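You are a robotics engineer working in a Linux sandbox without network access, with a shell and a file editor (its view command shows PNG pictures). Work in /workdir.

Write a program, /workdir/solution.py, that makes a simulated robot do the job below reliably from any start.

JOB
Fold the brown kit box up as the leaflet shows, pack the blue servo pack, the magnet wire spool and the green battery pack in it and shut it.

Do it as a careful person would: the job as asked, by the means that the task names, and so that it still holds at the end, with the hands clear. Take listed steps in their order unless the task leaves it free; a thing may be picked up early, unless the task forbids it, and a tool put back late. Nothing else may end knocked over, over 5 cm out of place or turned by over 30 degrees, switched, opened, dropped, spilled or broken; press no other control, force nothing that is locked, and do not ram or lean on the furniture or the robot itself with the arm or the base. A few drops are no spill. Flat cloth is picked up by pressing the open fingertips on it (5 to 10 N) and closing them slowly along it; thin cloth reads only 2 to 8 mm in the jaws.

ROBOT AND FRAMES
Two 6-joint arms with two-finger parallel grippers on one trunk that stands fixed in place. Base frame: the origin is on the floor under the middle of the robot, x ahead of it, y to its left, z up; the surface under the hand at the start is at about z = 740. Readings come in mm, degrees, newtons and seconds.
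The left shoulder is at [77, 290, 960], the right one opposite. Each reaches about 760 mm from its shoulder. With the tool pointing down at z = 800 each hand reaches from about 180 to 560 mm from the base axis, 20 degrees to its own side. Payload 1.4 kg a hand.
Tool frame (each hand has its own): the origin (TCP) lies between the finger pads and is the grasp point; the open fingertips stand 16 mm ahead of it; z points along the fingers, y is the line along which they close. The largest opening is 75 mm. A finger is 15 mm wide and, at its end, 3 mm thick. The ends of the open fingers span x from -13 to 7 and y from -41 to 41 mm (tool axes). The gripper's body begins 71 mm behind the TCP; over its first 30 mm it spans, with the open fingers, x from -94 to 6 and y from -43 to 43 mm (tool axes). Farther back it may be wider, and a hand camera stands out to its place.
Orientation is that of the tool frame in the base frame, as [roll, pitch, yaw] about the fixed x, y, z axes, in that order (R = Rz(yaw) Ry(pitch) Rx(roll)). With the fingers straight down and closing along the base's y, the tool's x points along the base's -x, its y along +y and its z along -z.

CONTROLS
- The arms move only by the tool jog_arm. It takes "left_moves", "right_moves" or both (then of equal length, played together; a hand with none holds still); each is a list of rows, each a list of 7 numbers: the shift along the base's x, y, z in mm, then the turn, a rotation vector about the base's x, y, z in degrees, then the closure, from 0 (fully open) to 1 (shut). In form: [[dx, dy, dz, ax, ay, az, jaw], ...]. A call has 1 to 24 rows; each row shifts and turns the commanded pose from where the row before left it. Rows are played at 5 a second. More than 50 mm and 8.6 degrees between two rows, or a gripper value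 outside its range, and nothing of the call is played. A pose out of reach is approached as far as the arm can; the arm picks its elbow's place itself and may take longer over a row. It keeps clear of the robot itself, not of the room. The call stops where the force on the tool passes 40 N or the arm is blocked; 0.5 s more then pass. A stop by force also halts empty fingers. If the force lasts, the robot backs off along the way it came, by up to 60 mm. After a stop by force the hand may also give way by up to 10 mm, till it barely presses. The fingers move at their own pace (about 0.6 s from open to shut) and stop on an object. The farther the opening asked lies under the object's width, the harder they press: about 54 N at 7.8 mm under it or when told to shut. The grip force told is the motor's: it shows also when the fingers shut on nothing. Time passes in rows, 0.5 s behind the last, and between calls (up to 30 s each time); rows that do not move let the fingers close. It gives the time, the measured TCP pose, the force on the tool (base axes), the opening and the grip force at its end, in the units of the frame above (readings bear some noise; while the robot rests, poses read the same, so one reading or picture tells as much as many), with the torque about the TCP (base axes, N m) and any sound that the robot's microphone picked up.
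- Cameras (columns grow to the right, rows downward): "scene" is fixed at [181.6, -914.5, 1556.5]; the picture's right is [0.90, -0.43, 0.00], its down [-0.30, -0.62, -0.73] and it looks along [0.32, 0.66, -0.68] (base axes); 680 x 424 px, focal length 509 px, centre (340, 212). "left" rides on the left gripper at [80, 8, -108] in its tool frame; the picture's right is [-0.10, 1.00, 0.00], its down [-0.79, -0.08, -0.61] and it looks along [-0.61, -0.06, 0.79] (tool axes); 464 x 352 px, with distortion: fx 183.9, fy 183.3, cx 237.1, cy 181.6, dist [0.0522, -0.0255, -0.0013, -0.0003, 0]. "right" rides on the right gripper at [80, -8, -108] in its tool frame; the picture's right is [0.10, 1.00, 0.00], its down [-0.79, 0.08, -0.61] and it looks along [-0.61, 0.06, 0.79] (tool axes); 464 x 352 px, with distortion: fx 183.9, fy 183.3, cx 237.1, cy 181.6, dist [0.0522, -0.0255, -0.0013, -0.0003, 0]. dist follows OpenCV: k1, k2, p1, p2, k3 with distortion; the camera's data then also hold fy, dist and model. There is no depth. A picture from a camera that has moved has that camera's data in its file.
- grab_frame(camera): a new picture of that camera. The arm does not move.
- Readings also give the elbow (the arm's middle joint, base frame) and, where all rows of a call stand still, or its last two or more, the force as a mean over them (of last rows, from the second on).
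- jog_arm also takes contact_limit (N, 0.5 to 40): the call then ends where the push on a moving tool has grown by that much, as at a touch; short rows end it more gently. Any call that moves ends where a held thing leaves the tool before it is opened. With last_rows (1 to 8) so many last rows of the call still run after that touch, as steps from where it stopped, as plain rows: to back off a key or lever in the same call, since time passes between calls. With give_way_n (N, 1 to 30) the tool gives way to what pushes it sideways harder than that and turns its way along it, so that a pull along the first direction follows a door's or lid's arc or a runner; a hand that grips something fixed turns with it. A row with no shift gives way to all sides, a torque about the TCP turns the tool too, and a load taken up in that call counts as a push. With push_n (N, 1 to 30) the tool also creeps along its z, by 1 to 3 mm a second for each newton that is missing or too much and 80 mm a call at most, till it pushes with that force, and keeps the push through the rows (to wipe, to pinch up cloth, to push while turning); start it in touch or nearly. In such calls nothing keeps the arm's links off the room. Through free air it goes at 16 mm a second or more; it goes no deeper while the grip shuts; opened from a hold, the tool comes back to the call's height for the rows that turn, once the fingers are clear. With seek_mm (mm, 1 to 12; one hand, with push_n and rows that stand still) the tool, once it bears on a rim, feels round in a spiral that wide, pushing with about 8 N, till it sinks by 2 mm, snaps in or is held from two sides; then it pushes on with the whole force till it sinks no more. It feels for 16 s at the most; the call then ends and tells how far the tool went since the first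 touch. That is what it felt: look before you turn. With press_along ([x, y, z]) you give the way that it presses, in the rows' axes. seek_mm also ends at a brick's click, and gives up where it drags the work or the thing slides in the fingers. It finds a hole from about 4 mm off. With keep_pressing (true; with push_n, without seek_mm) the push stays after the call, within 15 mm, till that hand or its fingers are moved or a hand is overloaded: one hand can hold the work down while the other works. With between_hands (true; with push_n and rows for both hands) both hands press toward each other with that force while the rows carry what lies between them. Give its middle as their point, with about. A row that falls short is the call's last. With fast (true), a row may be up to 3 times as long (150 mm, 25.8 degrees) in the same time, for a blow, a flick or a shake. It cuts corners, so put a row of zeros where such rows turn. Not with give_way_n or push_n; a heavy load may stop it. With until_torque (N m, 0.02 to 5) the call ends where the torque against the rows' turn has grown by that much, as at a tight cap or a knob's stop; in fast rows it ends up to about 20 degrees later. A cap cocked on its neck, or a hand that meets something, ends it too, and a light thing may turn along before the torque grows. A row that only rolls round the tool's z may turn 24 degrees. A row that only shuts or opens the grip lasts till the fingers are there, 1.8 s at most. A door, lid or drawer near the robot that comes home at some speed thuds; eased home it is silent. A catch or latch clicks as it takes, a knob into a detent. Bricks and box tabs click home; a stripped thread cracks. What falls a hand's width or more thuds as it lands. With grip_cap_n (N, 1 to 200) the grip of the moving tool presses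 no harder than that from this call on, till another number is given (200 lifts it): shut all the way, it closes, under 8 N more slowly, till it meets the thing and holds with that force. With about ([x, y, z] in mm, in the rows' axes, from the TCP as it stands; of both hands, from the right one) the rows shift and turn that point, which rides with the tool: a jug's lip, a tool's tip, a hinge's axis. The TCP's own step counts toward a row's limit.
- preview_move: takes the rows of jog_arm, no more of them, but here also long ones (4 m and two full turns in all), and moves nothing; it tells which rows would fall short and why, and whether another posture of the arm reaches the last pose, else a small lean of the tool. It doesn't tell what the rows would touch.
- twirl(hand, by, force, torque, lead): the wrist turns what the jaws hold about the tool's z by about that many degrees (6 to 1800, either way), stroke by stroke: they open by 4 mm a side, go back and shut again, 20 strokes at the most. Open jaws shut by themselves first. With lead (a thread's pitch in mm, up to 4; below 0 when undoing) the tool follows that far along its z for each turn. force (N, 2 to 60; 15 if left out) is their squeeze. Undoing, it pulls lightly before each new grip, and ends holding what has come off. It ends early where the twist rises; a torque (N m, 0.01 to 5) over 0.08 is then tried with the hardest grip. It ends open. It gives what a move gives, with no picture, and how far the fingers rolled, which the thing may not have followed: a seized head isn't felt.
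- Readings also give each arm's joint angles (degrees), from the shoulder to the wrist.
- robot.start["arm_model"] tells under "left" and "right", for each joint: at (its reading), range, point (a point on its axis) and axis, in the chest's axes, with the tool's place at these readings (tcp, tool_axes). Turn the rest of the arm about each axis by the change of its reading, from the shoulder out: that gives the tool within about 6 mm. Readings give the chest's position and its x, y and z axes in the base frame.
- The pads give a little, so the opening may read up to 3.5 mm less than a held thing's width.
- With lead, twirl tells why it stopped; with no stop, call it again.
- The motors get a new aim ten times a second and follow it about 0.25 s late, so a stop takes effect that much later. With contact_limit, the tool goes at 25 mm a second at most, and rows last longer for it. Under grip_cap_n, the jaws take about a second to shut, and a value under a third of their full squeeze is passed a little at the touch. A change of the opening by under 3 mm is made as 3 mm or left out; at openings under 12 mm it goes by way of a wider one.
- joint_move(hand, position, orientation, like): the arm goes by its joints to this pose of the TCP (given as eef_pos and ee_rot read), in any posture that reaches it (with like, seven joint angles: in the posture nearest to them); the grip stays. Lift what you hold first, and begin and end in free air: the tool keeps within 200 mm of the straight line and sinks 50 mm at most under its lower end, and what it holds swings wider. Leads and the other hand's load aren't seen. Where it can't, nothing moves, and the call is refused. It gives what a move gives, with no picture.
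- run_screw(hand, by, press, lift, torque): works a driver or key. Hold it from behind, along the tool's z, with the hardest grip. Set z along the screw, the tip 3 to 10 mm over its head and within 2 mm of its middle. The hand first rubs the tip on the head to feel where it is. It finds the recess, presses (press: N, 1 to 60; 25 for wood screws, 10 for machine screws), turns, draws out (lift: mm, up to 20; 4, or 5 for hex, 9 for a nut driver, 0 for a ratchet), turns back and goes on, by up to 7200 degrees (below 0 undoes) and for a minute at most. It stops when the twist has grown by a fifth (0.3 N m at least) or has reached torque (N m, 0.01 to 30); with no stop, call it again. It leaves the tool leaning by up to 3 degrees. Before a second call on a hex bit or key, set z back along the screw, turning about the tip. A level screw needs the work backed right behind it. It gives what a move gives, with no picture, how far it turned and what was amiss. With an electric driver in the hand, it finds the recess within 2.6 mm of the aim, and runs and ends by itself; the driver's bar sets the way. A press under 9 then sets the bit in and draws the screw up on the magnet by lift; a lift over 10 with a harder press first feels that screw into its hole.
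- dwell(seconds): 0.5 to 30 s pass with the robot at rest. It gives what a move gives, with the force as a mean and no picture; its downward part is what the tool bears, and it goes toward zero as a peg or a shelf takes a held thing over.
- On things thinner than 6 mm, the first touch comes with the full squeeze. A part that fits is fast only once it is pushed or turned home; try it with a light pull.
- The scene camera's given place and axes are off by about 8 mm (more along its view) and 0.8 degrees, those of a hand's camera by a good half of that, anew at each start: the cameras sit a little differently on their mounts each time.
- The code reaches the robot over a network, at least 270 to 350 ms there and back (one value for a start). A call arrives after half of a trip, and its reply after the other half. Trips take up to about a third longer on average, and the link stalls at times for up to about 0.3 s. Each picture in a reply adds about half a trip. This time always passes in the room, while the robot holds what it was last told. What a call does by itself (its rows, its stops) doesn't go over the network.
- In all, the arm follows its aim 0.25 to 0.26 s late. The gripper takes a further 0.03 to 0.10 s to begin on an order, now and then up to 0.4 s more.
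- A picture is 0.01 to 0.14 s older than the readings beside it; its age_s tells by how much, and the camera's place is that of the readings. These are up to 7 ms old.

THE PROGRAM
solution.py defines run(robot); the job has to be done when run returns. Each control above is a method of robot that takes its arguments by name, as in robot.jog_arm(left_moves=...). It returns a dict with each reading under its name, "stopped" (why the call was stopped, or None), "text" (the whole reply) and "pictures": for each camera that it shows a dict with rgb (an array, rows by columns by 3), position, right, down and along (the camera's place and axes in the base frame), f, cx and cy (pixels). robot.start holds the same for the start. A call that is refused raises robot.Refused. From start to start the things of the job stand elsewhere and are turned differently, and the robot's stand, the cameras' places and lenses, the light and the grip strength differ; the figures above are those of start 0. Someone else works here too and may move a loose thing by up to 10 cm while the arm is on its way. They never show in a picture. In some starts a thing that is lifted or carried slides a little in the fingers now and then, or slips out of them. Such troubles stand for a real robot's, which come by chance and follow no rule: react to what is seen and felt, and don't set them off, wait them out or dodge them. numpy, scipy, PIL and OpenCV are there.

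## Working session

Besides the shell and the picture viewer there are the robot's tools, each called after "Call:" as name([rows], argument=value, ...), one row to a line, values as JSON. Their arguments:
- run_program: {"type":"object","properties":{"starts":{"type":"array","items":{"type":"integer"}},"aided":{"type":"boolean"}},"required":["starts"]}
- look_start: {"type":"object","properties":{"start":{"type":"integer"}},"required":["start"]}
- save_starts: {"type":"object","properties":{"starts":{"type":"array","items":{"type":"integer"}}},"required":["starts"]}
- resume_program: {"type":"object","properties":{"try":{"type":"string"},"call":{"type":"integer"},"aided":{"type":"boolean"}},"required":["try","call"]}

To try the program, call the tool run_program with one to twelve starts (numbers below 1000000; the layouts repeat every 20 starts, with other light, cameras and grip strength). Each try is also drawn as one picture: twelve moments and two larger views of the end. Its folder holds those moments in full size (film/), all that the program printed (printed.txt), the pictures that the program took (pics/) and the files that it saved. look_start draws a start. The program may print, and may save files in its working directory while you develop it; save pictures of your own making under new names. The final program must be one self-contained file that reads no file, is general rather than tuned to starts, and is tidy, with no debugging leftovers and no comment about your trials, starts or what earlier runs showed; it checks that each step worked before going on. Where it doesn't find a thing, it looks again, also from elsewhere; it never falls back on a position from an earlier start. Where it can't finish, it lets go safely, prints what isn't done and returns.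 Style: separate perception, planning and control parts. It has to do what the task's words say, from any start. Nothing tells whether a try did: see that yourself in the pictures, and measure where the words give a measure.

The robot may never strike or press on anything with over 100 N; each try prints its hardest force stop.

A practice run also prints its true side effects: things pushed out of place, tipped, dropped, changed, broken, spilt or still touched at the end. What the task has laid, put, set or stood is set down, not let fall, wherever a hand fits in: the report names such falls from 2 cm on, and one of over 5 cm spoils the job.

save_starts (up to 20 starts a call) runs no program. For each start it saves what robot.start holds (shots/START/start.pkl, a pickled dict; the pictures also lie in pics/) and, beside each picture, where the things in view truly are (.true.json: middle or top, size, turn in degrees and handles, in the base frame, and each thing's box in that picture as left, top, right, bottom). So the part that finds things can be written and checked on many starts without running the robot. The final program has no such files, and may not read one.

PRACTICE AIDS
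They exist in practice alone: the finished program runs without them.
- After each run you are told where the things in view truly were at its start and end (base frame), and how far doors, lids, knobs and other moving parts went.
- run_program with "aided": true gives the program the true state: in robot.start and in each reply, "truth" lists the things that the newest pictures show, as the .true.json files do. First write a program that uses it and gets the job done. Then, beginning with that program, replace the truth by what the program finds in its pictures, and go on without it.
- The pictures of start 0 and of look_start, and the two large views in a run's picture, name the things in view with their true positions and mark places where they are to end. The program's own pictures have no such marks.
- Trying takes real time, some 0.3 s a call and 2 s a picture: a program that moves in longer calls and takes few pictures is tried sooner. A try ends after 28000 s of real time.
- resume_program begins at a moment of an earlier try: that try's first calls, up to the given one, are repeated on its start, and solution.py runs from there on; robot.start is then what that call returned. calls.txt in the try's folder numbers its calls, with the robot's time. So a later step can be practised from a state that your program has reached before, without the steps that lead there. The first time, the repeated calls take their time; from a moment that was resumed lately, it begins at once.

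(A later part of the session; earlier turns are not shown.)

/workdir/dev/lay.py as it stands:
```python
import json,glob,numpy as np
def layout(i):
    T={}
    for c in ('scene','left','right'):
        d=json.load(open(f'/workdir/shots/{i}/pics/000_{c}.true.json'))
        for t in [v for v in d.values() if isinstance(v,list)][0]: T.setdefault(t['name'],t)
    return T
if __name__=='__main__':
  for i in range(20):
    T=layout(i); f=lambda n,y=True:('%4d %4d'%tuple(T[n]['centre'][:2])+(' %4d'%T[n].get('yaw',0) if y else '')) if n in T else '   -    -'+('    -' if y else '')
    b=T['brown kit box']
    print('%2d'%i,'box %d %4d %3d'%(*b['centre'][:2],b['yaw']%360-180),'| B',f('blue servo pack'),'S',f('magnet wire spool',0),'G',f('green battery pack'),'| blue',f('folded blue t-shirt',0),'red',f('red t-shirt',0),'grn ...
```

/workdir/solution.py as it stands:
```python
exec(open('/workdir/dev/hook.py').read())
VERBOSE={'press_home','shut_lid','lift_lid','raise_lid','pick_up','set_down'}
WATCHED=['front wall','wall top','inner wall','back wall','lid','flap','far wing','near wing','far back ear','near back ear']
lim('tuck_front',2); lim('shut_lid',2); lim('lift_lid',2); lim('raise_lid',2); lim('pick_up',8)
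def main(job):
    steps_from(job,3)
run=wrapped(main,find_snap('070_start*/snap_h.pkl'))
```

```bash
cd /workdir; cat src/c_box.py src/e1_room.py
```

```text
# =====================================================================================================
# The box: panels on creases.  A fold angle is 0 on the flat blank and 90 on the finished box.
# =====================================================================================================

CARD = 2.7
SLOT_Y, SLOT_ENDS = 68.0, (28.0, 64.0)


@dataclass(frozen=True)
class Panel:
    """hinge is a point of the crease to the parent, out leads from it into the panel; all on the flat blank."""
    parent: str
    hinge: tuple
    out: tuple
    outline: tuple


def strip(parent, start, end, half_width, half_end=None):
    """A panel across the blank."""
    half_end = half_end or half_width
    return Panel(parent, (0, start), (0, np.sign(end - start)), ((half_width, start), (half_end, end), (-half_end, end), (-half_width, start)))


def side_panels(name, side):
    def panel(parent, hinge, out, *outline):
        return Panel(parent, (side * hinge[0], hinge[1]), (side * out[0], out[1]), tuple((side * x, y) for x, y in outline))

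    wall = name + " side"
    return {wall: panel("floor", (84, 0), (1, 0), (84, -71.2), (133.4, -71.2), (133.4, 71.2), (84, 71.2)),
            name + " front ear": panel(wall, (0, 71.2), (0, 1), (87, 71.2), (131, 71.2), (131, 112), (120, 129.8), (87, 129.8)),
            name + " back ear": panel(wall, (0, -71.2), (0, -1), (87, -71.2), (131, -71.2), (131, -108), (120, -126.4), (87, -126.4)),
            name + " wing": panel("lid", (79.5, 0), (1, 0), (79.5, -128), (93, -135), (107, -151), (121, -176), (121, -240), (79.5, -256))}


PANELS = {"floor": strip(None, -74.5, 74.5, 84), "front wall": strip("floor", 74.5, 123.7, 84),
          "wall top": strip("front wall", 123.7, 130.3, 81), "inner wall": strip("wall top", 130.3, 176, 80.5, 79.5),
          "back wall": strip("floor", -74.5, -123.7, 84), "lid": strip("back wall", -123.7, -262.7, 79.5),
          "flap": strip("lid", -262.7, -302.7, 75, 63), **side_panels("far", 1), **side_panels("near", -1)}
PANEL_NAMES = list(PANELS)
PARENTS = [PANEL_NAMES.index(panel.parent or "floor") for panel in PANELS.values()]
HINGES = vec(*[(*panel.hinge, 0) for panel in PANELS.values()])
HINGE_AXES = np.cross([(*panel.out, 0) for panel in PANELS.values()], Z)


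def panel_numbers(*names):
    return [PANEL_NAMES.index(name) for name in names]


def carried_by(number):
    """A panel and all that hang on it."""
    return [number] + [k for child, parent in enumerate(PARENTS) if parent == number != child for k in carried_by(child)]


def panel_sides(panel):
    """Start, end and outward normal of each side of a panel."""
    corners = vec(*[(*corner, 0) for corner in panel.outline])
    for a, b in zip(corners, np.roll(corners, -1, 0)):
        normal = np.cross(b - a, Z) / norm(b - a)
        yield a, b, normal * np.sign(normal @ (a - corners.mean(0)))


PANEL_BOUNDS = vec(*[([(*normal[:2], -normal @ a) for a, _, normal in panel_sides(panel)] * 2)[:6] for panel in PANELS.values()])


class Rims:
    """Points along the sides of all panels, and on the slots in the floor and their ends.  crease is the panel
    whose fold a point lies on, or 0."""

    def __init__(self, step=7.0):
        sides = [(number, a + (b - a) * share, normal) for number, panel in enumerate(PANELS.values())
                 for a, b, normal in panel_sides(panel) if norm(b - a) > 10
                 for share in np.linspace(0, 1, 2 * round(norm(b - a) / step) + 1)[1::2]]
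        slots = [(0, vec(side * x, SLOT_Y, 1), Y) for side in (-1, 1) for x in np.linspace(*SLOT_ENDS, 7)[1:-1]]
        ends = [(0, vec(side * x, SLOT_Y, 1), side * way * X) for side in (-1, 1) for x, way in zip(SLOT_ENDS, (1, -1))]
        self.panel, self.place, self.normal = map(np.array, zip(*sides, *slots, *ends))
        self.along = np.cross(Z, self.normal)
        self.slot, self.slot_end = (np.repeat([0, 1, 2], [len(sides), len(slots), len(ends)]) == k for k in (1, 2))
        beyond = np.c_[(self.place + self.normal)[:, :2], np.ones(len(self.place))]
        inside = (np.einsum("pkj,nj->npk", PANEL_BOUNDS, beyond) < 0).all(-1)
        self.crease = np.where(inside.any(1), np.maximum(inside.argmax(1), self.panel), 0)


RIMS = Rims()


class Shape:
    """The box with its panels at given fold angles, in the box frame."""

    def __init__(self, angles):
        self.angles = angles
        self.axes, self.origins = turn(HINGE_AXES, angles), np.tile(CARD / 2 * Z, (len(PANELS), 1))
        for k, parent in list(enumerate(PARENTS))[1:]:
            self.axes[k] = self.axes[parent] @ self.axes[k]
            self.origins[k] = self.origins[parent] + (self.axes[parent] - self.axes[k]) @ HINGES[k]

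    def place(self, panels, flat):
        return self.origins[panels] + apply(self.axes[panels], flat)

    def rim_points(self):
        return self.place(RIMS.panel, RIMS.place)

    def first_hit(self, eye, points, skip):
        """How far behind each point its line of sight first meets a panel other than skip."""
        local_eye = apply(np.swapaxes(self.axes, 1, 2), eye - self.origins)
        rays = (points - eye) @ self.axes
        share = -local_eye[:, 2:] / (rays[..., 2] + 1e-9)
        hits = local_eye[:, None, :2] + share[..., None] * rays[..., :2]
        inside = (hits @ np.swapaxes(PANEL_BOUNDS[..., :2], 1, 2) + PANEL_BOUNDS[:, None, :, 2] < 0).all(-1) & (share > 0)
        inside[skip, np.arange(len(points))] = False
        return (np.where(inside, share, 99).min(0) - 1) * norm(points - eye)


@dataclass(frozen=True, eq=False)
class Part:
    """A thing to be packed: its length, width and height, the way that its hue leads off the table's (with the
    span from none to all of it), and its place and heading in the box."""
    name: str
    size: tuple
    hue: tuple
    berth: Frame
    round: bool = False
    bevel: float = 0.0

    def outline(self):
        """Points round its foot, and their outward normals."""
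        if self.round:
            normals = apply(turn(Z, np.arange(0, 360, 15.0)), X)
            return normals * self.size[0] / 2, normals
        sides = [(way * (normal + share * along), way * normal) for normal, along in ((X, Y), (Y, X)) for way in (-1, 1)
                 for share in np.linspace(-0.85, 0.85, 6)]
        places, normals = map(np.array, zip(*sides))
        return places * self.size / 2, normals

    def fits_at(self, place):
        """Whether it lies in the box at this place, clear of where the wings and the flap come down."""
        return (np.abs(place.to_base(self.outline()[0])[:, :2] + (0, 6)) < (78, 68)).all()

    def like(self, place, other):
        """The same place of the part, by the heading that is nearest to another's."""
        return Frame(place.origin, other.yaw + wrap(place.yaw - other.yaw, 180) * (not self.round))

    def span(self, facing):
        """Its width between jaws that are turned to it by this angle."""
        return self.size[0] if facing % 180 else self.size[1]


PARTS = [Part("blue servo pack", (66, 44, 24), ((-1, -0.3), 0.15, 0.55), Frame(vec(-30, -30, CARD), 0)),
         Part("magnet wire spool", (48, 48, 23), ((1, 0), 0.6, 1.0), Frame(vec(-22, 28, CARD), 90), True),
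         Part("green battery pack", (60, 32, 22), ((-0.2, 1), 0.1, 0.4), Frame(vec(40, 0, CARD), 90), bevel=1.5)]


# =====================================================================================================
# Planning: room for the arms
# =====================================================================================================

HOVER = 72.0           # height at which a fingertip clears the walls
AMPLE_ROOM, FAIR_ROOM, LEAST_ROOM = 24.0, 10.0, -12.0
MOST_LEAD = 110.0      # the robot takes an aim much farther from the tool than this for a blocked arm
REST = {"left": (vec(290, 345, 925), tool_axes(0)), "right": (vec(290, -345, 925), tool_axes(0))}
NOTHING = np.zeros((0, 3))


def other_hand(hand):
    return "left" if hand == "right" else "right"


@dataclass
class Site:
    """The arms, the frame in which poses are given, and what is in the way."""
    chains: dict
    frame: Frame
    slabs: list


@dataclass
class Pose:
    """A point of the hand at a place, where it pushes with a force.  load outlines a part between the jaws."""
    place: np.ndarray
    axes: np.ndarray
    point: np.ndarray
    gap: float = 0.0
    force: np.ndarray = None
    load: np.ndarray = None

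    @property
    def push(self):
        return ZERO if self.force is None else self.force

    def raised(self, height):
        return Pose(self.place * vec(1, 1, 0) + height * Z, self.axes, self.point, self.gap)

    def backed(self, way):
        """Drawn back along the fingers."""
        return Pose(self.place - way * self.axes[..., 2], self.axes, self.point, self.gap)

    def tool(self, frame):
        """The TCP's pose in the base frame."""
        return frame.to_base(self.place - apply(self.axes, self.point)), frame.axes @ self.axes

    def moved(self, old, new):
        """This pose of the old frame, given in the new one."""
        return Pose(new.from_base(old.to_base(self.place)), turn(Z, old.yaw - new.yaw) @ self.axes, self.point, self.gap)


@dataclass
class Stance:
    """A hand, the values chosen for its step, the room that is left, and the balls that its arm passes through."""
    hand: str
    values: tuple
    room: float
    balls: np.ndarray


class Step:
    """Something that a hand does.  poses(kind, *values) lists poses that it passes through; each value has a range
    (least, best, most, the room that it is worth to stay at the best)."""
    hands, kinds, ranges = HANDS, (0, 180), ()

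    def poses(self, kind, *values):
        raise NotImplementedError

    def cost(self, values):
        low, best, high, worth = vec(*self.ranges).T
        return (worth * ((values - best) / np.maximum(high - best, best - low)) ** 2).sum(-1)


def finger_point(axes, direction, gap):
    """The tip (tool frame) of the finger that stands on this side of the hand."""
    side = np.sign(np.sum(axes[..., 1] * direction, -1))
    return FINGERTIP + side[..., None] * Y * gap / 2


def finger_outline(gap):
    """Points on the wedge-shaped fingers, in the tool frame; the first two are their tips."""
    return vec(*[FINGERTIP + side * (gap / 2 + 2) * Y for side in (-1, 1)],
               *[(7 - share * 1.15 * h, side * (gap / 2 + back * (3 + 0.36 * h)), 16 - h)
                 for h in (14, 28, 42, 56, 70, 85) for share in (0, 0.5, 1) for side in (-1, 1) for back in (0, 1)])


def room_to_slabs(slabs, points, radii=0.0):
    return reduce(np.minimum, [(slab.room(points) - radii).min(-1) for slab in slabs], np.full(points.shape[:-2], 99.0))


def arm_clearance(slabs, position, axes, outline, balls):
    """How far an arm and the outline of its hand stay from the slabs and, but for the fingertips, from the table."""
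    points = np.concatenate([position[..., None, :] + outline @ np.swapaxes(axes, -1, -2), balls[..., BEHIND_FINGERS, :]], -2)
    radii = np.r_[np.zeros(len(outline)), BALLS[BEHIND_FINGERS, 4]]
    return np.minimum(room_to_slabs(slabs, points, radii), (points[..., 2] - radii - TABLE_Z)[..., 2:].min(-1))


def assess(site, hand, pose):
    """The room that a pose leaves, and the balls that outline the arm as it is aimed and as it stands."""
    chain, (position, axes) = site.chains[hand], pose.tool(site.frame)
    q, reach = chain.solve(position, axes)
    aim = q + chain.deflection(q, site.frame.to_base(pose.place), apply(site.frame.axes, pose.push))
    balls = chain.balls(np.stack([aim, q]))
    clearance = arm_clearance(site.slabs, position, axes, finger_outline(pose.gap), balls[1])
    if pose.load is not None:
        clearance = np.minimum(clearance, room_to_slabs(site.slabs, site.frame.to_base(pose.load)))
    lead = norm(chain.tcp(aim)[0] - position)
    rooms = [reach + 10, joint_room(aim), *room_to_shelf(balls), AMPLE_ROOM + (MOST_LEAD - 15 - lead) / 4, 12 + 2 * clearance]
    return np.min(rooms, 0), balls


def room_for(site, step, hand, kind, values, avoid=()):
    """The room that a step leaves for a stack of values; avoid lists the other arm's balls in its poses."""
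    rooms, balls = zip(*[assess(site, hand, pose) for pose in step.poses(kind, *values.T)])
    rooms += tuple(room_between(own, other[:, None]).min(0) for own in balls for other in avoid)
    return np.minimum(reduce(np.minimum, rooms), AMPLE_ROOM)


def choose(site, step, hands=None, avoid=()):
    """The stance that suits a step best."""
    low, _, high, _ = vec(*step.ranges).T
    options = [(*search(lambda values: room_for(site, step, hand, kind, values, avoid) - step.cost(values), low, high, 20 + 20 * len(low)),
                hand, kind) for hand in hands or step.hands for kind in step.kinds]
    found, _, hand, kind = max(options, key=lambda option: option[1])
    values = (kind, *map(np.asarray, found))
    return Stance(hand, values, room_for(site, step, hand, kind, found[None], avoid)[0],
                  np.array([assess(site, hand, pose)[1] for pose in step.poses(*values)]))


def rate_stations(site, steps, stations):
    """How well the worst of some steps could be done with the box at each station (x, y, yaw)."""
    site = Site(site.chains, station_frame(stations), site.slabs)
    merits = [np.full(len(stations), AMPLE_ROOM)]
    for step in steps:
        low, _, high, _ = vec(*step.ranges).T
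        shares = np.stack([np.arange(12) / 11, (np.arange(12) * 0.382 + 0.5) % 1], -1)
        values = low + (high - low) * shares[:, ::-1][:, -len(low):]
        merits.append(np.max([room_for(site, step, hand, kind, values) - step.cost(values)
                              for hand in step.hands for kind in step.kinds], (0, 2)))
    return np.min(merits, 0)


def station_frame(stations):
    return Frame((stations * vec(1, 1, 0) + TABLE_Z * Z)[..., None, :], stations[..., 2:])


def choose_station(site, outline, steps, later=()):
    """A frame to which the box can be slid, with more room for steps and if it may be for later ones; None if
    it is best left where it is."""
    here = np.r_[site.frame.origin[:2], site.frame.yaw][None]

    def free(stations, count):
        path = site.frame.toward(station_frame(stations), vec(0, 0.25, 0.5, 0.75, 1)[:, None, None])
        rooms = np.array([room_to_slabs([slab], path.to_base(outline)) for slab in site.slabs])
        return stations[((rooms.min(1) > np.minimum(rooms[:, 0], 2) - 3) & (rooms[:, -1] > 2)).all(0)][:count]

    def merit(stations):
        way = site.frame.apart(station_frame(stations))[:, 0]
        return rate_stations(site, steps, stations) + 0.3 * np.maximum(rate_stations(site, later, stations), -10) - way / 80

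    if rate_stations(site, steps, here)[0] >= FAIR_ROOM:
        return None
    random = np.random.default_rng(0)
    stations = np.vstack([here, free(random.uniform((280, -130, -25), (440, 160, 35), (4000, 3)), 70)])
    best = stations[np.argsort(-merit(stations))[:5]]
    stations = np.vstack([here, best, free(best[random.integers(len(best), size=300)] + random.normal(size=(300, 3)) * (10, 14, 4), 45)])
    merits = merit(stations)
    x, y, yaw = stations[merits.argmax()]
    return Frame(vec(x, y, TABLE_Z), yaw) if merits.max() > merits[0] + 3 else None


def plan_route(site, hand, start, goal, other, outline):
    """Postures that lead from start to goal, over the slabs and around the other arm's balls; None if there are
    none.  outline holds the points of the fingers and of what they carry."""
    chain, lifts = site.chains[hand], np.arange(0, 170, 12.0)
    rest = chain.joints(*REST[hand])
    routes = []
    for via in ([], [(start + goal + 2 * rest) / 4], [np.r_[(goal + rest)[:3] / 2, goal[3:]]], [rest]):
        corners = [start, *via, goal]
        position, axes = chain.tcp(np.vstack([np.linspace(a, b, 14, endpoint=False) for a, b in zip(corners, corners[1:])] + [goal]))
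        way = np.r_[0, np.cumsum(norm(np.diff(position, axis=0)))]
        q, reach = chain.solve(position + scaled(Z, lifts)[:, None], axes)
        balls = chain.balls(q)
        clearance = arm_clearance(site.slabs, position + scaled(Z, lifts)[:, None], axes, outline, balls)
        wanted = 4 + 14 * ramp(np.minimum(way, way[-1] - way), 10, 70)
        rooms = np.min([reach + 18, room_between(balls, other), room_to_shelf(balls) + 4, 12 + 2 * (clearance - wanted)], 0)
        needed = lifts[np.minimum(rooms, 12).argmax(0)]
        lift = (needed - 0.8 * np.maximum(np.abs(way - way[:, None]) - 15, 0)).max(1)
        room = rooms[np.searchsorted(lifts, lift - 1), np.arange(len(way))][2:-2].min()
        routes.append((min(room, 12) - way[-1] / 300, room, np.vstack([chain.joints(position + scaled(Z, lift), axes), goal])))
        if room >= 12:
            break
    _, room, route = max(routes, key=lambda option: option[0])
    return route if room > LEAST_ROOM else None


def viewpoints(site, hand, spot, other):
    """Poses from which a hand's camera can look at a spot."""
    poses = [Pose(spot * vec(1, 1, 0) + apply(turn(Z, yaw), vec(-back, 0, height)), tool_axes(yaw), FINGERTIP, FULL_GAP)
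             for yaw in range(-140, 141, 40) for back, height in ((0, 105), (80, 125), (60, 205))]
    rated = [(pose, *assess(site, hand, pose)) for pose in poses]
    return [pose for pose, room, balls in rated if min(room - 8, room_between(balls[1], other) + 4) > FAIR_ROOM]
```

```bash
cd /workdir; cat src/a_geom.py src/b_kin.py src/d5_watch.py
```

```text
"""Fold the kit box, pack the three parts in it and shut it.

Units are mm, degrees and newtons.  The box frame has its origin on the table under the middle of the box's
floor; its x points to the far side wall and its y to the front (the wall that is rolled over).
"""
import re
from dataclasses import dataclass, field
from functools import reduce

import cv2
import numpy as np
from scipy.optimize import least_squares
from scipy.spatial.transform import Rotation

# =====================================================================================================
# Geometry
# =====================================================================================================

TABLE_Z = 740.0
X, Y, Z = np.eye(3)
ZERO = np.zeros(3)
DOWN = np.diag([-1.0, 1.0, -1.0])


class Failed(Exception):
    """A step of the job could not be done."""


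def vec(*values):
    return np.array(values, float)


def cos(angle):
    return np.cos(np.radians(angle))


def sin(angle):
    return np.sin(np.radians(angle))


def wrap(angle, period=360.0):
    return (angle + period / 2) % period - period / 2


def norm(v):
    return np.linalg.norm(v, axis=-1)


def heading(v):
    return np.degrees(np.arctan2(v[..., 1], v[..., 0]))


def turn(axis, angle=1.0):
    """Rotation matrices for the rotation vectors axis * angle."""
    w = np.asarray(axis, float) * np.asarray(angle, float)[..., None]
    return Rotation.from_rotvec(w.reshape(-1, 3), degrees=True).as_matrix().reshape(w.shape + (3,))


def turn_of(matrix):
    return Rotation.from_matrix(matrix).as_rotvec(degrees=True)


def apply(matrix, v):
    return np.einsum("...ij,...j->...i", matrix, v)


def scaled(v, share):
    return np.asarray(share)[..., None] * v


def ramp(value, low, high):
    return np.clip((value - low) / (high - low), 0, 1)


def tool_axes(yaw, tilt=ZERO):
    """Fingers down and turned by yaw, then the hand's top leant along the level vector tilt by its length."""
    return turn(np.cross(Z, tilt)) @ turn(Z, yaw) @ DOWN


@dataclass
class Frame:
    """A level frame, or a stack of them, given in the base frame."""
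    origin: np.ndarray
    yaw: float

    @property
    def axes(self):
        return turn(Z, self.yaw)

    def to_base(self, p):
        return self.origin + apply(self.axes, p)

    def from_base(self, p):
        return apply(turn(Z, -self.yaw), p - self.origin)

    def carrying(self, local):
        """A frame that is given in this one, in the base frame."""
        return Frame(self.to_base(local.origin), self.yaw + local.yaw)

    def relative(self, other):
        return Frame(self.from_base(other.origin), other.yaw - self.yaw)

    def toward(self, other, share):
        return Frame(self.origin + scaled(other.origin - self.origin, share), self.yaw + share * wrap(other.yaw - self.yaw))

    def apart(self, other):
        """About how far the box's panels lie from where they would be in the other frame."""
        return norm((other.origin - self.origin)[..., :2]) + 2 * abs(wrap(other.yaw - self.yaw))


BASE = Frame(vec(0, 0, TABLE_Z), 0.0)


def search(merit, low, high, count, rounds=4):
    """The best values within bounds and their merit, by sampling ever more narrowly."""
    random = np.random.default_rng(0)
    values = random.uniform(low, high, (2 * count, len(low)))
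    for _ in range(rounds):
        merits = merit(values)
        best = values[np.argsort(-merits)[:count // 8]]
        near = best[random.integers(len(best) // 2, size=count)] + random.normal(size=(count, len(low))) * 0.7 * best.std(0)
        values = np.vstack([best, np.clip(near, low, high)])
    return best[0], merits.max()

# =====================================================================================================
# The arms: kinematics, compliance and the room they take up.  All of it works on stacks of poses.
# =====================================================================================================

HANDS = ("left", "right")
SHOULDER = {"left": vec(60, 300, 960), "right": vec(60, -300, 960)}
WRIST_TO_TCP = vec(44, 0, 166.25)
UPPER_ARM, FOREARM, WRIST_LINK = vec(0, 0, 264), vec(-60, 0, 245), vec(0, 0, 74)
JOINT_LOW, JOINT_HIGH = vec(-140, -88, 2, -88, -88, -118), vec(140, 118, 175, 88, 88, 118)
JOINT_STIFFNESS = vec(76, 76, 76, 13, 13, 10)       # N m / rad
JOINT_FRICTION = vec(0.25, 1.2, 0.8, 0.9, 0.55, 0.5)  # lag in degrees
FINGERTIP, HEEL = vec(4, 0, 16), vec(-93, 0, -60)
FULL_GAP = 75.0
SHELF_FRONT, SHELF_BOTTOM, SHELF_TOP = 160.0, 792.0, 864.0

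# Balls that outline an arm: link (0 tool, 1 and 2 wrist, 3 forearm, 4 upper arm), centre in its axes, radius.
BALL_PAIRS = [(0, -5, 40, 29, 6), (0, 6, 51, -29, 6), (0, 1, 60, -66, 5), (0, -54, 55, -28, 3), (0, -95, 14, -101, 3),
              (0, -52, 63, -76, 3), (0, -91, 59, -59, 5), (0, -21, 30, -23, 6), (2, -84, 20, -4, 12),
              (2, -9, 19, -71, 29), (3, -15, 27, -12, 21), (3, 63, 21, -242, 37), (3, 15, 42, -215, 40)]
BALL_SINGLES = [(0, -16, 7, -115, 17), (0, -44, -2, -92, 10), (0, 95, 2, -125, 10), (0, 39, -4, -127, 4),
                (0, 90, -4, -107, 4), (0, -89, 8, -62, 8), (1, -3, 1, 12, 30), (1, -4, -1, -15, 29), (2, 11, 0, 32, 21),
                (2, -68, 0, 11, 29), (2, -67, -1, -21, 31), (2, 0, 0, -58, 46), (2, -39, 0, -29, 31),
                (3, -13, 1, 6, 32), (3, -2, 0, -32, 43), (3, 0, 0, -89, 35), (3, 0, 0, -135, 32), (3, 0, 0, -185, 30),
                (4, 3, 0, -54, 45), (4, 2, 1, -110, 36)]
BALLS = np.vstack([BALL_PAIRS, np.multiply(BALL_PAIRS, [1, 1, -1, 1, 1]), BALL_SINGLES]).astype(float)
BEHIND_FINGERS = (BALLS[:, 0] > 0) | (BALLS[:, 3] < -50)
BALL_REACH = (BALLS[:, 4:] + BALLS[:, 4]).astype(np.float32)


class Chain:
    """The kinematics of one arm.  q are joint angles as the motors read them; the true ones differ by offsets."""

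    def __init__(self, hand, offsets=0.0):
        self.hand, self.shoulder, self.offsets = hand, SHOULDER[hand], offsets

    def joints(self, position, axes):
        return self.solve(position, axes)[0]

    def solve(self, position, axes):
        """Joint angles for TCP poses, and roughly how many mm are left to the end of the arm's range."""
        wrist = position - apply(axes, WRIST_TO_TCP) - self.shoulder
        swing = heading(wrist)
        m = turn(Z, -swing) @ axes
        pitch = np.degrees(np.arctan2(m[..., 0, 2], m[..., 2, 2])) % 360
        r = norm(wrist[..., :2]) - 20 - WRIST_LINK[2] * sin(pitch)
        z = wrist[..., 2] - WRIST_LINK[2] * cos(pitch)
        upper, fore = norm(UPPER_ARM), norm(FOREARM)
        bend = np.arccos(np.clip((r * r + z * z - upper ** 2 - fore ** 2) / (2 * upper * fore), -1, 1))
        lift = np.degrees(np.arctan2(r, z) - np.arctan2(fore * np.sin(bend), upper + fore * np.cos(bend)))
        elbow = np.degrees(bend + np.arctan2(-FOREARM[0], FOREARM[2]))
        q = np.stack([swing, lift, elbow, pitch - lift - elbow, -np.degrees(np.arcsin(np.clip(m[..., 1, 2], -1, 1))),
                      np.degrees(np.arctan2(m[..., 1, 0], m[..., 1, 1]))], -1) - self.offsets
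        return q, np.minimum(upper + fore - np.hypot(r, z), joint_room(q))

    def links(self, q):
        """Places and axes of the six joints' links, from the shoulder out."""
        q = q + self.offsets
        axes = [turn(Z, q[..., 0])]
        for axis, k in ((Y, 1), (Y, 2), (Y, 3), (X, 4), (Z, 5)):
            axes.append(axes[-1] @ turn(axis, q[..., k]))
        places = [self.shoulder + 0 * q[..., :3]]
        for link, offset in zip(axes, (20 * X, UPPER_ARM, FOREARM, WRIST_LINK, ZERO)):
            places.append(places[-1] + apply(link, offset))
        return places, axes

    def tcp(self, q):
        places, axes = self.links(q)
        return places[5] + apply(axes[5], WRIST_TO_TCP), axes[5]

    def deflection(self, q, point, force, torque=ZERO):
        """How far the joints' aim has to lie beyond q for the hand to push with this force at this place."""
        places, axes = self.links(q)
        torques = [np.sum(link[..., k] * (np.cross(point - place, force) + torque), -1)
                   for place, link, k in zip(places, axes, (2, 1, 1, 1, 0, 2))]
        return np.degrees(np.stack(torques, -1) / 1000 / JOINT_STIFFNESS)

    def balls(self, q):
        places, axes = self.links(q)
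        origins = np.stack([places[5] + apply(axes[5], WRIST_TO_TCP), places[4], places[4], places[3], places[2]], -2)
        link = BALLS[:, 0].astype(int)
        return origins[..., link, :] + apply(np.stack(axes[:0:-1], -3)[..., link, :, :], BALLS[:, 1:4])


def joint_room(q):
    return 2 * np.minimum(q - JOINT_LOW, JOINT_HIGH - q).min(-1)


def read_pose(reading, hand):
    return vec(*reading[hand + "_eef_pos"]), Rotation.from_euler("xyz", reading[hand + "_ee_rot"], degrees=True).as_matrix()


def room_to_shelf(centres):
    ahead = np.maximum(centres[..., 0] - SHELF_FRONT, -20)
    beside = np.maximum(centres[..., 2] - SHELF_TOP, SHELF_BOTTOM - centres[..., 2])
    gap = np.where(beside > 0, np.hypot(np.maximum(ahead, 0), beside), np.maximum(ahead, beside))
    return (gap - BALLS[:, 4]).min(-1)


def room_between(a, b):
    """Between the balls of two arms; their last centimetre counts threefold."""
    a, b = ((centres - SHOULDER["left"]).astype(np.float32) for centres in (a, b))
    square = (a * a).sum(-1)[..., :, None] + (b * b).sum(-1)[..., None, :] - 2 * a @ np.swapaxes(b, -1, -2)
    gap = (np.sqrt(np.abs(square)) - BALL_REACH).min((-1, -2))
    return np.minimum(gap - 8, 3 * (gap - 10))


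# =====================================================================================================
# Perception: what is known of the work place
# =====================================================================================================

class Watch:
    """Keeps the box's frame and folds, the clutter and the parts' places (of packed ones: in the box frame) up to
    date from pictures."""

    def __init__(self, robot):
        self.robot = robot
        self.cameras = {hand: HandCamera(hand, robot.start) for hand in HANDS}
        self.chains = {hand: camera.chain for hand, camera in self.cameras.items()}
        self.palettes, self.latest, self.places, self.packed = {}, {}, {}, {}
        self.frame, self.drift, self.clutter = BASE, 0.0, []
        self.angles, self.doubts = np.zeros((2, len(PANELS)))
        self.other_cases = []

    def grab(self, camera):
        return Picture(self.robot.grab_frame(camera=camera)["pictures"][camera])

    def angle(self, panel):
        return self.angles[PANEL_NAMES.index(panel)]

    def sure_of(self, panels):
        return (self.doubts[panel_numbers(*panels)] < KNOWN).all()

    def expect(self, case, *other_cases):
        """The box is handled.  Each case tells how its folds may come out, as {panel: (angle, doubt)}; with no
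        doubt, a fold is locked.  The next picture that can tell them apart decides."""
        self.angles, self.doubts = self.folds(case)
        self.other_cases, self.drift = other_cases, max(self.drift, 8)

    def folds(self, case):
        angles, doubts = self.angles.copy(), self.doubts.copy()
        for number, fold in zip(panel_numbers(*case), case.values()):
            angles[number], doubts[number] = fold
        return angles, doubts

    def disturb(self, panel, doubt):
        number = PANEL_NAMES.index(panel)
        if self.doubts[number] or not self.angles[number]:
            self.doubts[number] = max(doubt, self.doubts[number])

    def loose_panels(self):
        return [name for name in PANEL_NAMES if not self.sure_of([name])]

    def place_of(self, part):
        return self.frame.carrying(self.packed[part]) if part in self.packed else self.places.get(part)

    def note_part(self, part, place):
        self.places.pop(part, None)
        self.packed.pop(part, None)
        if place and part.fits_at(self.frame.relative(place)):
            self.packed[part] = self.frame.relative(place)
        elif place:
            self.places[part] = place

    def slabs(self, box=True, without=None):
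        parts = [Slab(patch(self.place_of(part).to_base(part.outline()[0]), 4), part.size[2] + CARD)
                 for part in PARTS if part is not without and (part in self.places or part in self.packed and box)]
        return self.clutter + parts + (box_slabs(self.frame, self.angles) if box else [])

    def guess_frame(self, pictures):
        """A first frame for the flat blank, from a picture of the scene camera."""
        picture = pictures[-1].tint(Palette.learn(pictures))
        eye = picture.eye.from_base(Frame(vec(380, 30, TABLE_Z), 0.0))
        seen = BoxFit(picture, Sighting(eye, pose_play(eye, 60, 17, 6, 0.6), self.angles, self.doubts)).solve(6000)
        spin = picture.eye.axes @ seen.eye.axes.T
        ray = spin @ -seen.eye.place
        return Frame(picture.eye.place + ray * (TABLE_Z - picture.eye.place[2]) / ray[2], heading(spin @ X)), seen.good

    def survey(self, scene, pictures):
        """Measure the arms and map the table from each hand's pictures; tells whether that came out well."""
        frame, found = self.guess_frame(scene)
        views = {self.cameras[hand]: [] for hand in pictures}
        for camera, seen in views.items():
            self.palettes[camera.hand] = Palette.learn(pictures[camera.hand])
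            for picture in pictures[camera.hand]:
                self.latest[camera.hand] = picture.tint(self.palettes[camera.hand])
                eye = picture.eye.from_base(frame)
                play = pose_play(eye, *((15, 1.5) if found else (60, 15)), 10, 4, eye.place + 60 * Z)
                seen.append((picture, BoxFit(picture, Sighting(eye, play, self.angles, self.doubts)).solve(2500 if found else 8000)))
            if sum(sighting.good for _, sighting in seen) < 3:
                return False
        self.frame, misfit = calibrate(frame, views)
        eyes = [(picture, sighting.eye.to_base(self.frame)) for seen in views.values() for picture, sighting in seen if sighting.good]
        for part in PARTS:
            place, fit = max((find_part(picture, eye, part) for picture, eye in eyes), key=lambda find: find[1])
            if fit > PART_FOUND:
                self.places[part] = place
        self.clutter = [find_clutter(eyes, self.frame, self.places.values())]
        return misfit < 1.5

    def box_fit(self, picture, eye, drift, case):
        eye = eye.from_base(self.frame)
        return BoxFit(picture, Sighting(eye, pose_play(eye, drift, drift / 3, 3.5, 0.8), *self.folds(case)))

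    def foresee(self, hand, position, axes):
        """What a picture from this pose of the hand would leave in doubt."""
        fit = self.box_fit(self.latest[hand], self.cameras[hand].mount.on(position, axes), max(self.drift, 8), {})
        return fit.sighting(fit.start, foreseen=True)

    def sight(self, picture, eye, case):
        """The box in a picture: near its last place or, if it shows much better so, farther off."""
        seen = self.box_fit(picture, eye, self.drift + 2, case).solve(600 + int(40 * self.drift))
        if seen.match < 0.8:
            moved = self.box_fit(picture, eye, 55, case).solve(5000)
            if moved.match > 0.75 and moved.support > 1.3 * seen.support + 8:
                return moved
        return seen

    def see_box(self, hand):
        """Look for the box with a hand's camera.  Gives the box's frame as that arm has to take it for work
        under its fingers, or None if the picture doesn't tell."""
        camera = self.cameras[hand]
        picture = self.latest[hand] = self.grab(hand).tint(self.palettes[hand])
        seen, *rivals = sorted((self.sight(picture, camera.eye(picture), case) for case in ({}, *self.other_cases)),
                               key=lambda sighting: -sighting.evidence)
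        if any(seen.evidence - rival.evidence < 4 and np.abs(seen.angles - rival.angles).max() > 25 for rival in rivals):
            return None
        (position, axes), (own_position, own_axes) = camera.tool(picture), seen.eye.carrier(camera.mount)
        spin = axes @ own_axes.T
        spot = (position + axes @ FINGERTIP) * vec(1, 1, 0) + TABLE_Z * Z
        own_spot = own_position + spin.T @ (spot - position)
        if not seen.good or seen.doubt_at(own_spot) > 4:
            return None
        yaw = heading(spin @ X)
        self.frame = Frame((position - spin @ own_position) * vec(1, 1, 0) + TABLE_Z * Z, yaw)
        self.angles, self.doubts, self.other_cases = seen.angles, np.where(seen.doubts > 0, np.maximum(seen.doubts, 2), 0), []
        self.drift = min(self.drift, seen.doubt_at(ZERO))
        return Frame(spot - turn(Z, yaw) @ own_spot, yaw)

    def see_parts(self, hand, parts):
        """Look for parts with a hand's camera; gives those that it shows well."""
        picture = self.latest[hand] = self.grab(hand).tint(self.palettes[hand])
        eye = self.cameras[hand].eye(picture)
        finds = {part: find_part(picture, eye, part) for part in parts}
        found = {part: place for part, (place, fit) in finds.items() if fit > PART_FOUND and norm(place.origin - eye.place) < 480}
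        for part, place in found.items():
            self.note_part(part, place)
        return found
```

```bash
cd /workdir; ls runs | tail -20; cat dev/dry.py; cat dev/ed.py; tail -90 runs/071_start12/out.txt | cut -c1-200
```

```text
062_start6
063_start12
063_start15
063_start17
063_start18
063_start3
063_start6
064_start12
064_start15
064_start17
064_start18
064_start3
064_start6
065_start12
066_start12
067_start12
068_start12
069_start12
070_start12
071_start12
"""dry run of solution.py on an ideal fake robot with a crude renderer: catches exceptions, and shows the plans"""
import sys,pickle,os,numpy as np
sys.path.insert(0,'/workdir/dev')
from lay import layout
G={}; exec(open('/workdir/solution.py').read(),G); globals().update({k:v for k,v in G.items() if k[0]!='_'})
class Fake:
    class Refused(Exception): pass
    def __init__(s,i):
        s.start=pickle.load(open(f'/workdir/shots/{i}/start.pkl','rb')); s.r={k:v for k,v in s.start.items() if k not in('arm_model','pictures')}; s.r['stopped']=None; s.r['time_s']=0
    def jog_arm(s,left_moves=None,right_moves=None,**kw):
        for h,m in (('left',left_moves),('right',right_moves)):
            for row in m or []:
                assert np.isfinite(row).all() and norm(row[:3])<=50 and norm(row[3:6])<=8.6 and 0<=row[6]<=1
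                p,a=read_pose(s.r,h); s.r[h+'_eef_pos']=list(p+row[:3]); s.r[h+'_ee_rot']=list(Rotation.from_matrix(turn(row[3:6])@a).as_euler('xyz',degrees=True)); s.r[h+'_gripper_width']=max(75*(1-row[6]),WIDTH[0])
        s.r['time_s']+=.2*len(left_moves or right_moves)+.9
        return dict(s.r)
    def joint_move(s,hand,position,orientation): s.r[hand+'_eef_pos']=position; s.r[hand+'_ee_rot']=orientation; return dict(s.r)
    def grab_frame(s,camera): s.r['time_s']+=.6; return dict(pictures={camera:s.start['pictures'][camera]})
    def dwell(s,seconds): return dict(s.r)
WIDTH=[2]
def fake_survey(w,scene,pictures):
    T=layout(I); b=T['brown kit box']; w.frame=Frame(vec(*b['centre'][:2],740),wrap(b['yaw']+180))
    w.places={p:Frame(vec(*T[p.name]['centre'][:2],740),T[p.name].get('yaw',0)) for p in PARTS}
    rx,ry=RED[I]; x,y=CELLS[...,0],CELLS[...,1]
    w.clutter=[Slab((x<rx-155)|(np.hypot(x-rx,y-ry)<100)|(np.hypot(x-rx-258,y-ry-13)<105)|((y<ry-657)&(x>rx-62)),CLUTTER_HEIGHT)]
    for h in HANDS: w.latest[h]=pictures[h][0].tint(Palette.learn(pictures[h]))
    return True
def fake_see(w,hand):
    if w.other_cases: w.angles,w.doubts=w.folds(w.other_cases[-1]); w.other_cases=[]
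    for k in np.flatnonzero(w.doubts>KNOWN): w.angles[k]+=FIX.get(PANEL_NAMES[k],0)*(w.angles[k]>20)
    w.doubts=np.minimum(w.doubts,2); w.drift=2; return w.frame
FIX={'far side':3,'near side':3,'far wing':3,'near wing':3,**{e.panel:1 for e in EARS}}
RED={0:(295,352),1:(295,301),2:(345,402),3:(295,352),4:(295,301),5:(345,352),6:(345,301),7:(295,301),8:(295,402),9:(395,401),10:(395,302),11:(345,402),12:(295,402),13:(395,402),14:(295,452),15:(345,352),16:(345,452),17:(345,402),18:(295,251),19:(345,452)}
Watch.survey=fake_survey; Watch.see_box=fake_see; Watch.see_parts=lambda w,h,ps:{p:w.place_of(p) for p in ps}
_pu=Hands.pick_up
def pu(h,arm,part,pose,span):
    WIDTH[0]=span; r=_pu(h,arm,part,pose,span); WIDTH[0]=2; return r
Hands.pick_up=pu
_tf=Hands.tuck_front
def tf(*a):
    WIDTH[0]=8; r=_tf(*a); WIDTH[0]=2; return r
Hands.tuck_front=tf
os.makedirs('/tmp/dry',exist_ok=True); so=sys.stdout
for I in eval(sys.argv[1]) if sys.argv[1:] else [15]:
    os.makedirs('/tmp/dry/%d'%I,exist_ok=True); os.chdir('/tmp/dry/%d'%I); G['run'](Fake(I)); sys.stdout=so
    L=open('out.txt').read().splitlines(); print(I,' | '.join(re.sub(r'station \S+ -> | \d+s$','',l.split(' ',1)[1]) for l in L if any(k in l for k in('station','ABORT','STOP','FAILED','end ',)) or (' room ' in l and float(l.split(' room ')[1].split()[0])<8))+'  t='+L[-1].split()[0])
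    if any('CRASH' in l for l in L): print('\n'.join(L[-7:])); break
def sub(path, old, new):
    path='/workdir/src/'+path+'.py'; s=open(path).read(); assert s.count(old)==1,(path,old,s.count(old)); open(path,'w').write(s.replace(old,new))
def between(path, a, b, new):
    path='/workdir/src/'+path+'.py'; s=open(path).read(); i=s.index(a); j=s.index(b,i) if b else len(s); open(path,'w').write(s[:i]+new+s[j:])
444/1048  see l m0.96/121 (299,0,22) z+4 T(309,5,23) flap 34/43(2)
444/1048 == snapshot 5
446/1053  parts l blue (545,160,-92) T(551,172,88) magn (598,-62,-89) T(606,-34,-57) gree - T(555,-120,129)
446/1053 PICK_UP blue servo pack l [0, 180] 31 -0 1 -0 1 3 room 17 44
447/1056     l g[1. 0. 4.] e[ 3. -2. -1.] F[0. 1. 2.] w68/68 flap=43 nwg=97 lid=4 fbe=85 fwg=97 iw=92 fw=89
448/1058     l g[1. 0. 4.] e[ 3. -0. -1.] F[ 0. -1.  4.] w43/0 flap=43 nwg=97 lid=4 fbe=85 fwg=97 iw=92 fw=89
449/1059     l g[ 1.  0. 24.] e[ 2. -4. -6.] F[-0. -0. -4.] w43/0 flap=43 nwg=97 lid=4 fbe=85 fwg=97 iw=92 fw=89
451/1063  see l m0.58/47 NONE T(309,5,23) 
453/1066  see l m0.96/119 (299,-1,22) z+1 T(309,5,23) flap 34/43(2)
453/1066 SET_DOWN  l [0, 180] 31 -0 1 -0 1 3 room 17
454/1072     l g[-1.  1.  4.] e[-2.  1.  1.] F[1. 0. 3.] w43/53 nbe=86 bw=35 fbe=85 iw=92 fw=89 wt=87 lid=4
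455/1075     l g[-1.  1. 82.] e[-1.  1.  3.] F[-2.  2. -1.] w53/53 nbe=86 bw=35 wt=87 fbe=85 iw=92 fw=89 nwg=97 lid=3
456/1075  parts l blue (-35,-31,1)in T(-25,-28,2)
456/1075 == snapshot 6
460/1088  parts r magn (604,-40,-2) T(606,-34,-57) gree (550,-129,-52) T(555,-120,129)
460/1088 PICK_UP magnet wire spool r [0, 0] 30 1 108 0 -2 4 room 23 48
461/1090 NOTE [('right hand out of reach, approached as far as the arm can', 'row 3 (row 3: the arm is stretched; short by 5.0 mm and 0.0 degree
461/1090     r g[-0.  1.  5.] e[-9. 21. 66.] F[ 3. -5.  0.] w72/72 fwg=97 fbe=85 lid=3 bw=35 flap=43 wt=87 fw=89 nbe=86 iw=92
462/1092 NOTE [('right hand out of reach, approached as far as the arm can', 'row 4 (row 4: the arm is stretched; short by 30.0 mm and 0.0 degre
462/1092 STOP ('the right hand fell short: row 4 (row 4: the arm is stretched; short by 30.0 mm and 0.0 degrees)',)
462/1092 LETGO
465/1098  see r m0.98/155 (297,3,22) z+1 T(309,4,23) 
467/1102  parts r magn (604,-43,3) T(606,-34,-57) gree (549,-131,-55) T(555,-120,129)
467/1102 PICK_UP magnet wire spool r [0, 0] 30 1 24 -0 -2 8 room 20 48
468/1105     r g[1. 0. 4.] e[  6. -11.   5.] F[ 0. -0.  2.] w72/72 fwg=97 fbe=85 lid=3 bw=35 flap=43 wt=87 fw=89 iw=92 nbe=86
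469/1107     r g[1. 0. 4.] e[  6. -10.   5.] F[0. 0. 4.] w46/0 fwg=97 fbe=85 lid=3 bw=35 flap=43 wt=87 fw=89 iw=92 nbe=86
470/1109     r g[ 1.  0. 24.] e[  3. -12.  -4.] F[-5. -2. -2.] w46/0 fwg=97 fbe=85 lid=3 bw=35 flap=43 wt=87 fw=89 iw=92 nbe=86
472/1113  see r m0.79/69 (295,4,23) z+3 T(309,4,23) 
472/1113 SET_DOWN  r [0, 0] 30 1 24 -0 -2 8 room 20
473/1117     r g[ 1. -2.  4.] e[ 4. 18.  9.] F[1. 2. 8.] w46/57 iw=92 fw=89 wt=87 nbe=86 bw=35 fbe=85
474/1120     r g[ 1. -2. 82.] e[ -6.  15. -15.] F[ 0. -0. -3.] w57/57 wt=87 iw=92 fw=89 nbe=86 bw=35 fbe=85
475/1120  parts r magn - T(-35,18,16)
475/1120 == snapshot 7
477/1125  parts r gree (546,-128,-53) T(555,-120,129)
477/1125 PICK_UP green battery pack r [180, 0] 1 -0 -1 -0 1 2 room 13 32
478/1128     r g[ 4. -0.  4.] e[  1. -14.   0.] F[-0.  4.  9.] w57/56 fwg=97 fbe=85 lid=3 flap=43 bw=35 nwg=97 nbe=86
479/1130     r g[ 4. -0.  4.] e[ 2. -4. -1.] F[ 0. -3.  4.] w32/0 fwg=97 fbe=85 lid=3 bw=35 flap=43 nwg=97 nbe=86
480/1131     r g[ 4. -0. 24.] e[ 1. -7. -9.] F[-2. -4. -1.] w32/0 fwg=97 fbe=85 lid=3 flap=43 bw=35 nwg=97 nbe=86
482/1135  see r m0.86/68 (295,1,21) z+3 T(307,3,23) 
482/1135 SET_DOWN  r [180, 0] 1 -0 -1 -0 1 2 room 13
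483/1138     r g[-4.  1.  4.] e[-9.  8. -3.] F[ 2. -0.  7.] w32/41 fbe=85 iw=92 fw=89 wt=87 bw=35 nbe=86 lid=3
484/1141     r g[-4.  1. 82.] e[-11.   7. -18.] F[ 0. -0. -2.] w42/41 fbe=85 wt=87 iw=92 fw=89 bw=35 nbe=86 fwg=97
485/1141  parts r gree (31,-1,-89)in T(32,-3,93)
485/1141 == snapshot 8
487/1146  see r m0.99/149 (293,-4,21) z+1 T(307,2,23) 
487/1146 SHUT_LID  r 0 -13 room 24 39 39
489/1154     r g[-13.  -7. 128.] e[-1. -4.  5.] F[ 1. -2. 19.] w74/72 flap=41 lid=20 nwg=97 fwg=97 wt=87 bw=90 nbe=90 iw=92 fw=89
490/1156     r g[-13.  51. 155.] e[ -2. -13.  14.] F[ 1. -5. 25.] w73/70 flap=46 lid=12 nwg=97 fwg=97 bw=91 nbe=90 wt=87 fbe=90 iw=92
491/1158     r g[-13.  62. 135.] e[-2. -4. 16.] F[-1. -2. 20.] w72/70 flap=50 lid=22 nwg=97 fwg=97 wt=87 bw=90 nbe=90 iw=92 fw=89
493/1162     r g[-13.  66. 110.] e[ -4. -21.  -9.] F[ 3.  0. 10.] w66/65 lid=22 nwg=97 flap=72 fwg=97 bw=90 nbe=90 wt=87 fbe=90 iw=92 fw=89
494/1164     r g[-13.  65.  89.] e[ -5. -18.  -2.] F[-0. -2. 10.] w60/60 lid=30 nwg=97 flap=74 fwg=97 wt=87 bw=90 nbe=90 iw=92 fw=89
495/1166     r g[-13.  63.  76.] e[ -6. -33.  -3.] F[-2. -5.  8.] w56/55 lid=58 nwg=97 flap=77 fwg=97 nbe=88 bw=71 wt=87 fbe=88 iw=92 fw=89
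497/1169     r g[-13.  62.  68.] e[ -6. -39.   4.] F[ 1. -2.  8.] w52/51 lid=58 nwg=97 flap=84 nbe=89 bw=68 fwg=97 fbe=88 wt=87 iw=92 fw=89
498/1171     r g[-13.  61.  66.] e[ -7. -44.   9.] F[ 4.  5. 16.] w47/47 lid=58 nwg=97 flap=83 nbe=88 bw=67 fwg=97 fbe=88 wt=87 iw=92
499/1173     r g[-13.  62.  64.] e[ -8. -56.  11.] F[ 4.  1. 19.] w47/45 lid=65 nwg=97 flap=83 nbe=87 bw=55 fwg=97 fbe=88 wt=87 iw=92
500/1176     r g[-13.  25.  52.] e[-15. -44.   3.] F[ 2. -3. 24.] w62/60 lid=109 nwg=107 nbe=113 flap=76 fbe=120 fwg=104 wt=87 iw=92
501/1177     r g[-13.  25.  52.] e[-15. -44.   2.] F[ 0. -5. 26.] w62/60 lid=109 nwg=107 nbe=113 flap=76 fbe=120 fwg=104 wt=87 iw=92
503/1181     r g[-13.  25. 134.] e[ -7.  -8. -30.] F[ 0. -1. -2.] w59/60 lid=73 flap=54 nwg=97 nbe=86 fwg=98 bw=25 fbe=85 wt=87
504/1181  see r m0.71/98 NONE T(280,121,14) bw 50/25(12) lid 45/73(12) flap 52/54(8)
506/1188  see r m0.62/76 NONE T(280,121,14) bw 50/20(12) lid 45/59(12) flap 52/51(8)
508/1194  see r m0.85/97 (274,118,12) z+0 T(280,121,14) bw 22/20(4) lid 52/59(4) flap 52/51(8)
510/1200  see r m1.00/96 (273,115,12) z+1 T(280,121,14) lid 59/59(2) flap 50/51(6)
510/1200 station (273,115,12) -> (279,-37,2) -43>24 0s
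513/1209  see l m0.88/95 (273,119,13) z+2 T(280,121,14) flap 50(6)
513/1209 TOW  l ['far side', (90.0), 180] -0 0 room 24
517/1223  see l m0.81/97 (283,-34,1) z+5 T(292,-30,2) flap 50(6) fwg 99/90(2)
520/1231  see r m1.00/136 (276,-33,1) z-2 T(292,-30,2) flap 53/51(4) fwg 99/90(2)
520/1231 SHUT_LID  r 0 -9 room 24 77 53
521/1236     r g[ -9.  -7. 128.] e[-4.  8. 26.] F[-2. -7. 18.] w72/72 flap=52 lid=86 nwg=97 fwg=90 nbe=102 fbe=101 wt=87 bw=25
522/1238     r g[ -9.  51. 148.] e[-4. 10. 40.] F[-1. -4. 21.] w68/67 flap=52 lid=86 nwg=97 fwg=91 nbe=105 fbe=110 wt=87 bw=25
523/1240     r g[ -9.  60. 128.] e[-4. 11. 43.] F[-1. -5. 24.] w68/67 flap=58 lid=87 nwg=98 fwg=92 nbe=110 wt=87 fbe=120 bw=25 iw=92
524/1242     r g[ -9.  64. 107.] e[ -9. -15. -14.] F[-4. -5.  0.] w62/63 flap=51 lid=99 nwg=114 nbe=116 fwg=112 bw=17 fbe=119 wt=87 iw=92
525/1243     r g[-9. 65. 89.] e[ -8. -24. -10.] F[-2. -6.  2.] w59/60 lid=98 flap=51 nwg=112 nbe=118 fwg=111 bw=18 fbe=120 wt=87 iw=92
526/1245     r g[-9. 63. 76.] e[ -8. -26.  -4.] F[-3. -6.  2.] w56/55 lid=98 flap=61 nwg=113 nbe=118 fwg=111 bw=19 fbe=121 wt=87 iw=92
527/1247     r g[-9. 62. 68.] e[ -8. -29.  -0.] F[-3. -6.  3.] w50/51 lid=100 flap=66 nwg=116 nbe=118 bw=18 fwg=111 fbe=125 wt=87 iw=92
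528/1249     r g[-9. 61. 66.] e[ -7. -32.  -9.] F[3. 3. 3.] w48/47 lid=114 nwg=123 flap=66 nbe=118 bw=5 fwg=112 fbe=134 wt=87 iw=92
529/1250     r g[-9. 62. 64.] e[ -8. -37.  -8.] F[3. 3. 5.] w46/45 lid=117 nwg=122 flap=63 nbe=118 fwg=112 fbe=132 wt=87 iw=92
530/1254     r g[-9. 24. 52.] e[-10. -46.  10.] F[ 2. -2. 22.] w62/60 lid=113 nwg=114 flap=59 nbe=118 fwg=111 fbe=122 wt=87 iw=92
531/1255     r g[-9. 24. 52.] e[-10. -46.  10.] F[-0. -4. 22.] w62/60 lid=113 nwg=114 flap=59 nbe=118 fwg=111 fbe=122 wt=87 iw=92
533/1259     r g[ -9.  24. 134.] e[ -7.  -7. -16.] F[-0. -2. -2.] w59/60 flap=51 lid=74 nwg=97 fwg=98 nbe=86 bw=27 fbe=85 wt=87
534/1259  see r m0.83/132 (292,89,-2) z+4 T(303,88,0) bw 29/27(2) lid 71/74(2) flap 49/51(4)
534/1259 station (292,89,-2) -> (279,-37,2) -37>24 0s
537/1273  see l m0.91/104 (296,86,-1) z+2 T(303,88,0) 
537/1273 TOW  l ['far side', (90.0), 180] -0 0 room 24
541/1285  see l m0.77/94 (287,-30,1) z+6 T(296,-26,2) bw 27/8(2) lid 70/63(2)
544/1293  see r m0.62/84 (285,-27,1) z-1 T(296,-26,2) bw 25/8(2)
544/1293 FAILED shutting the lid enough
544/1293 LETGO
545/1297 == snapshot 9
547/1299 end flap=51 lid=63 fwg=96 nwg=97 bw=8 fbe=85 nbe=86 cpu 72
```

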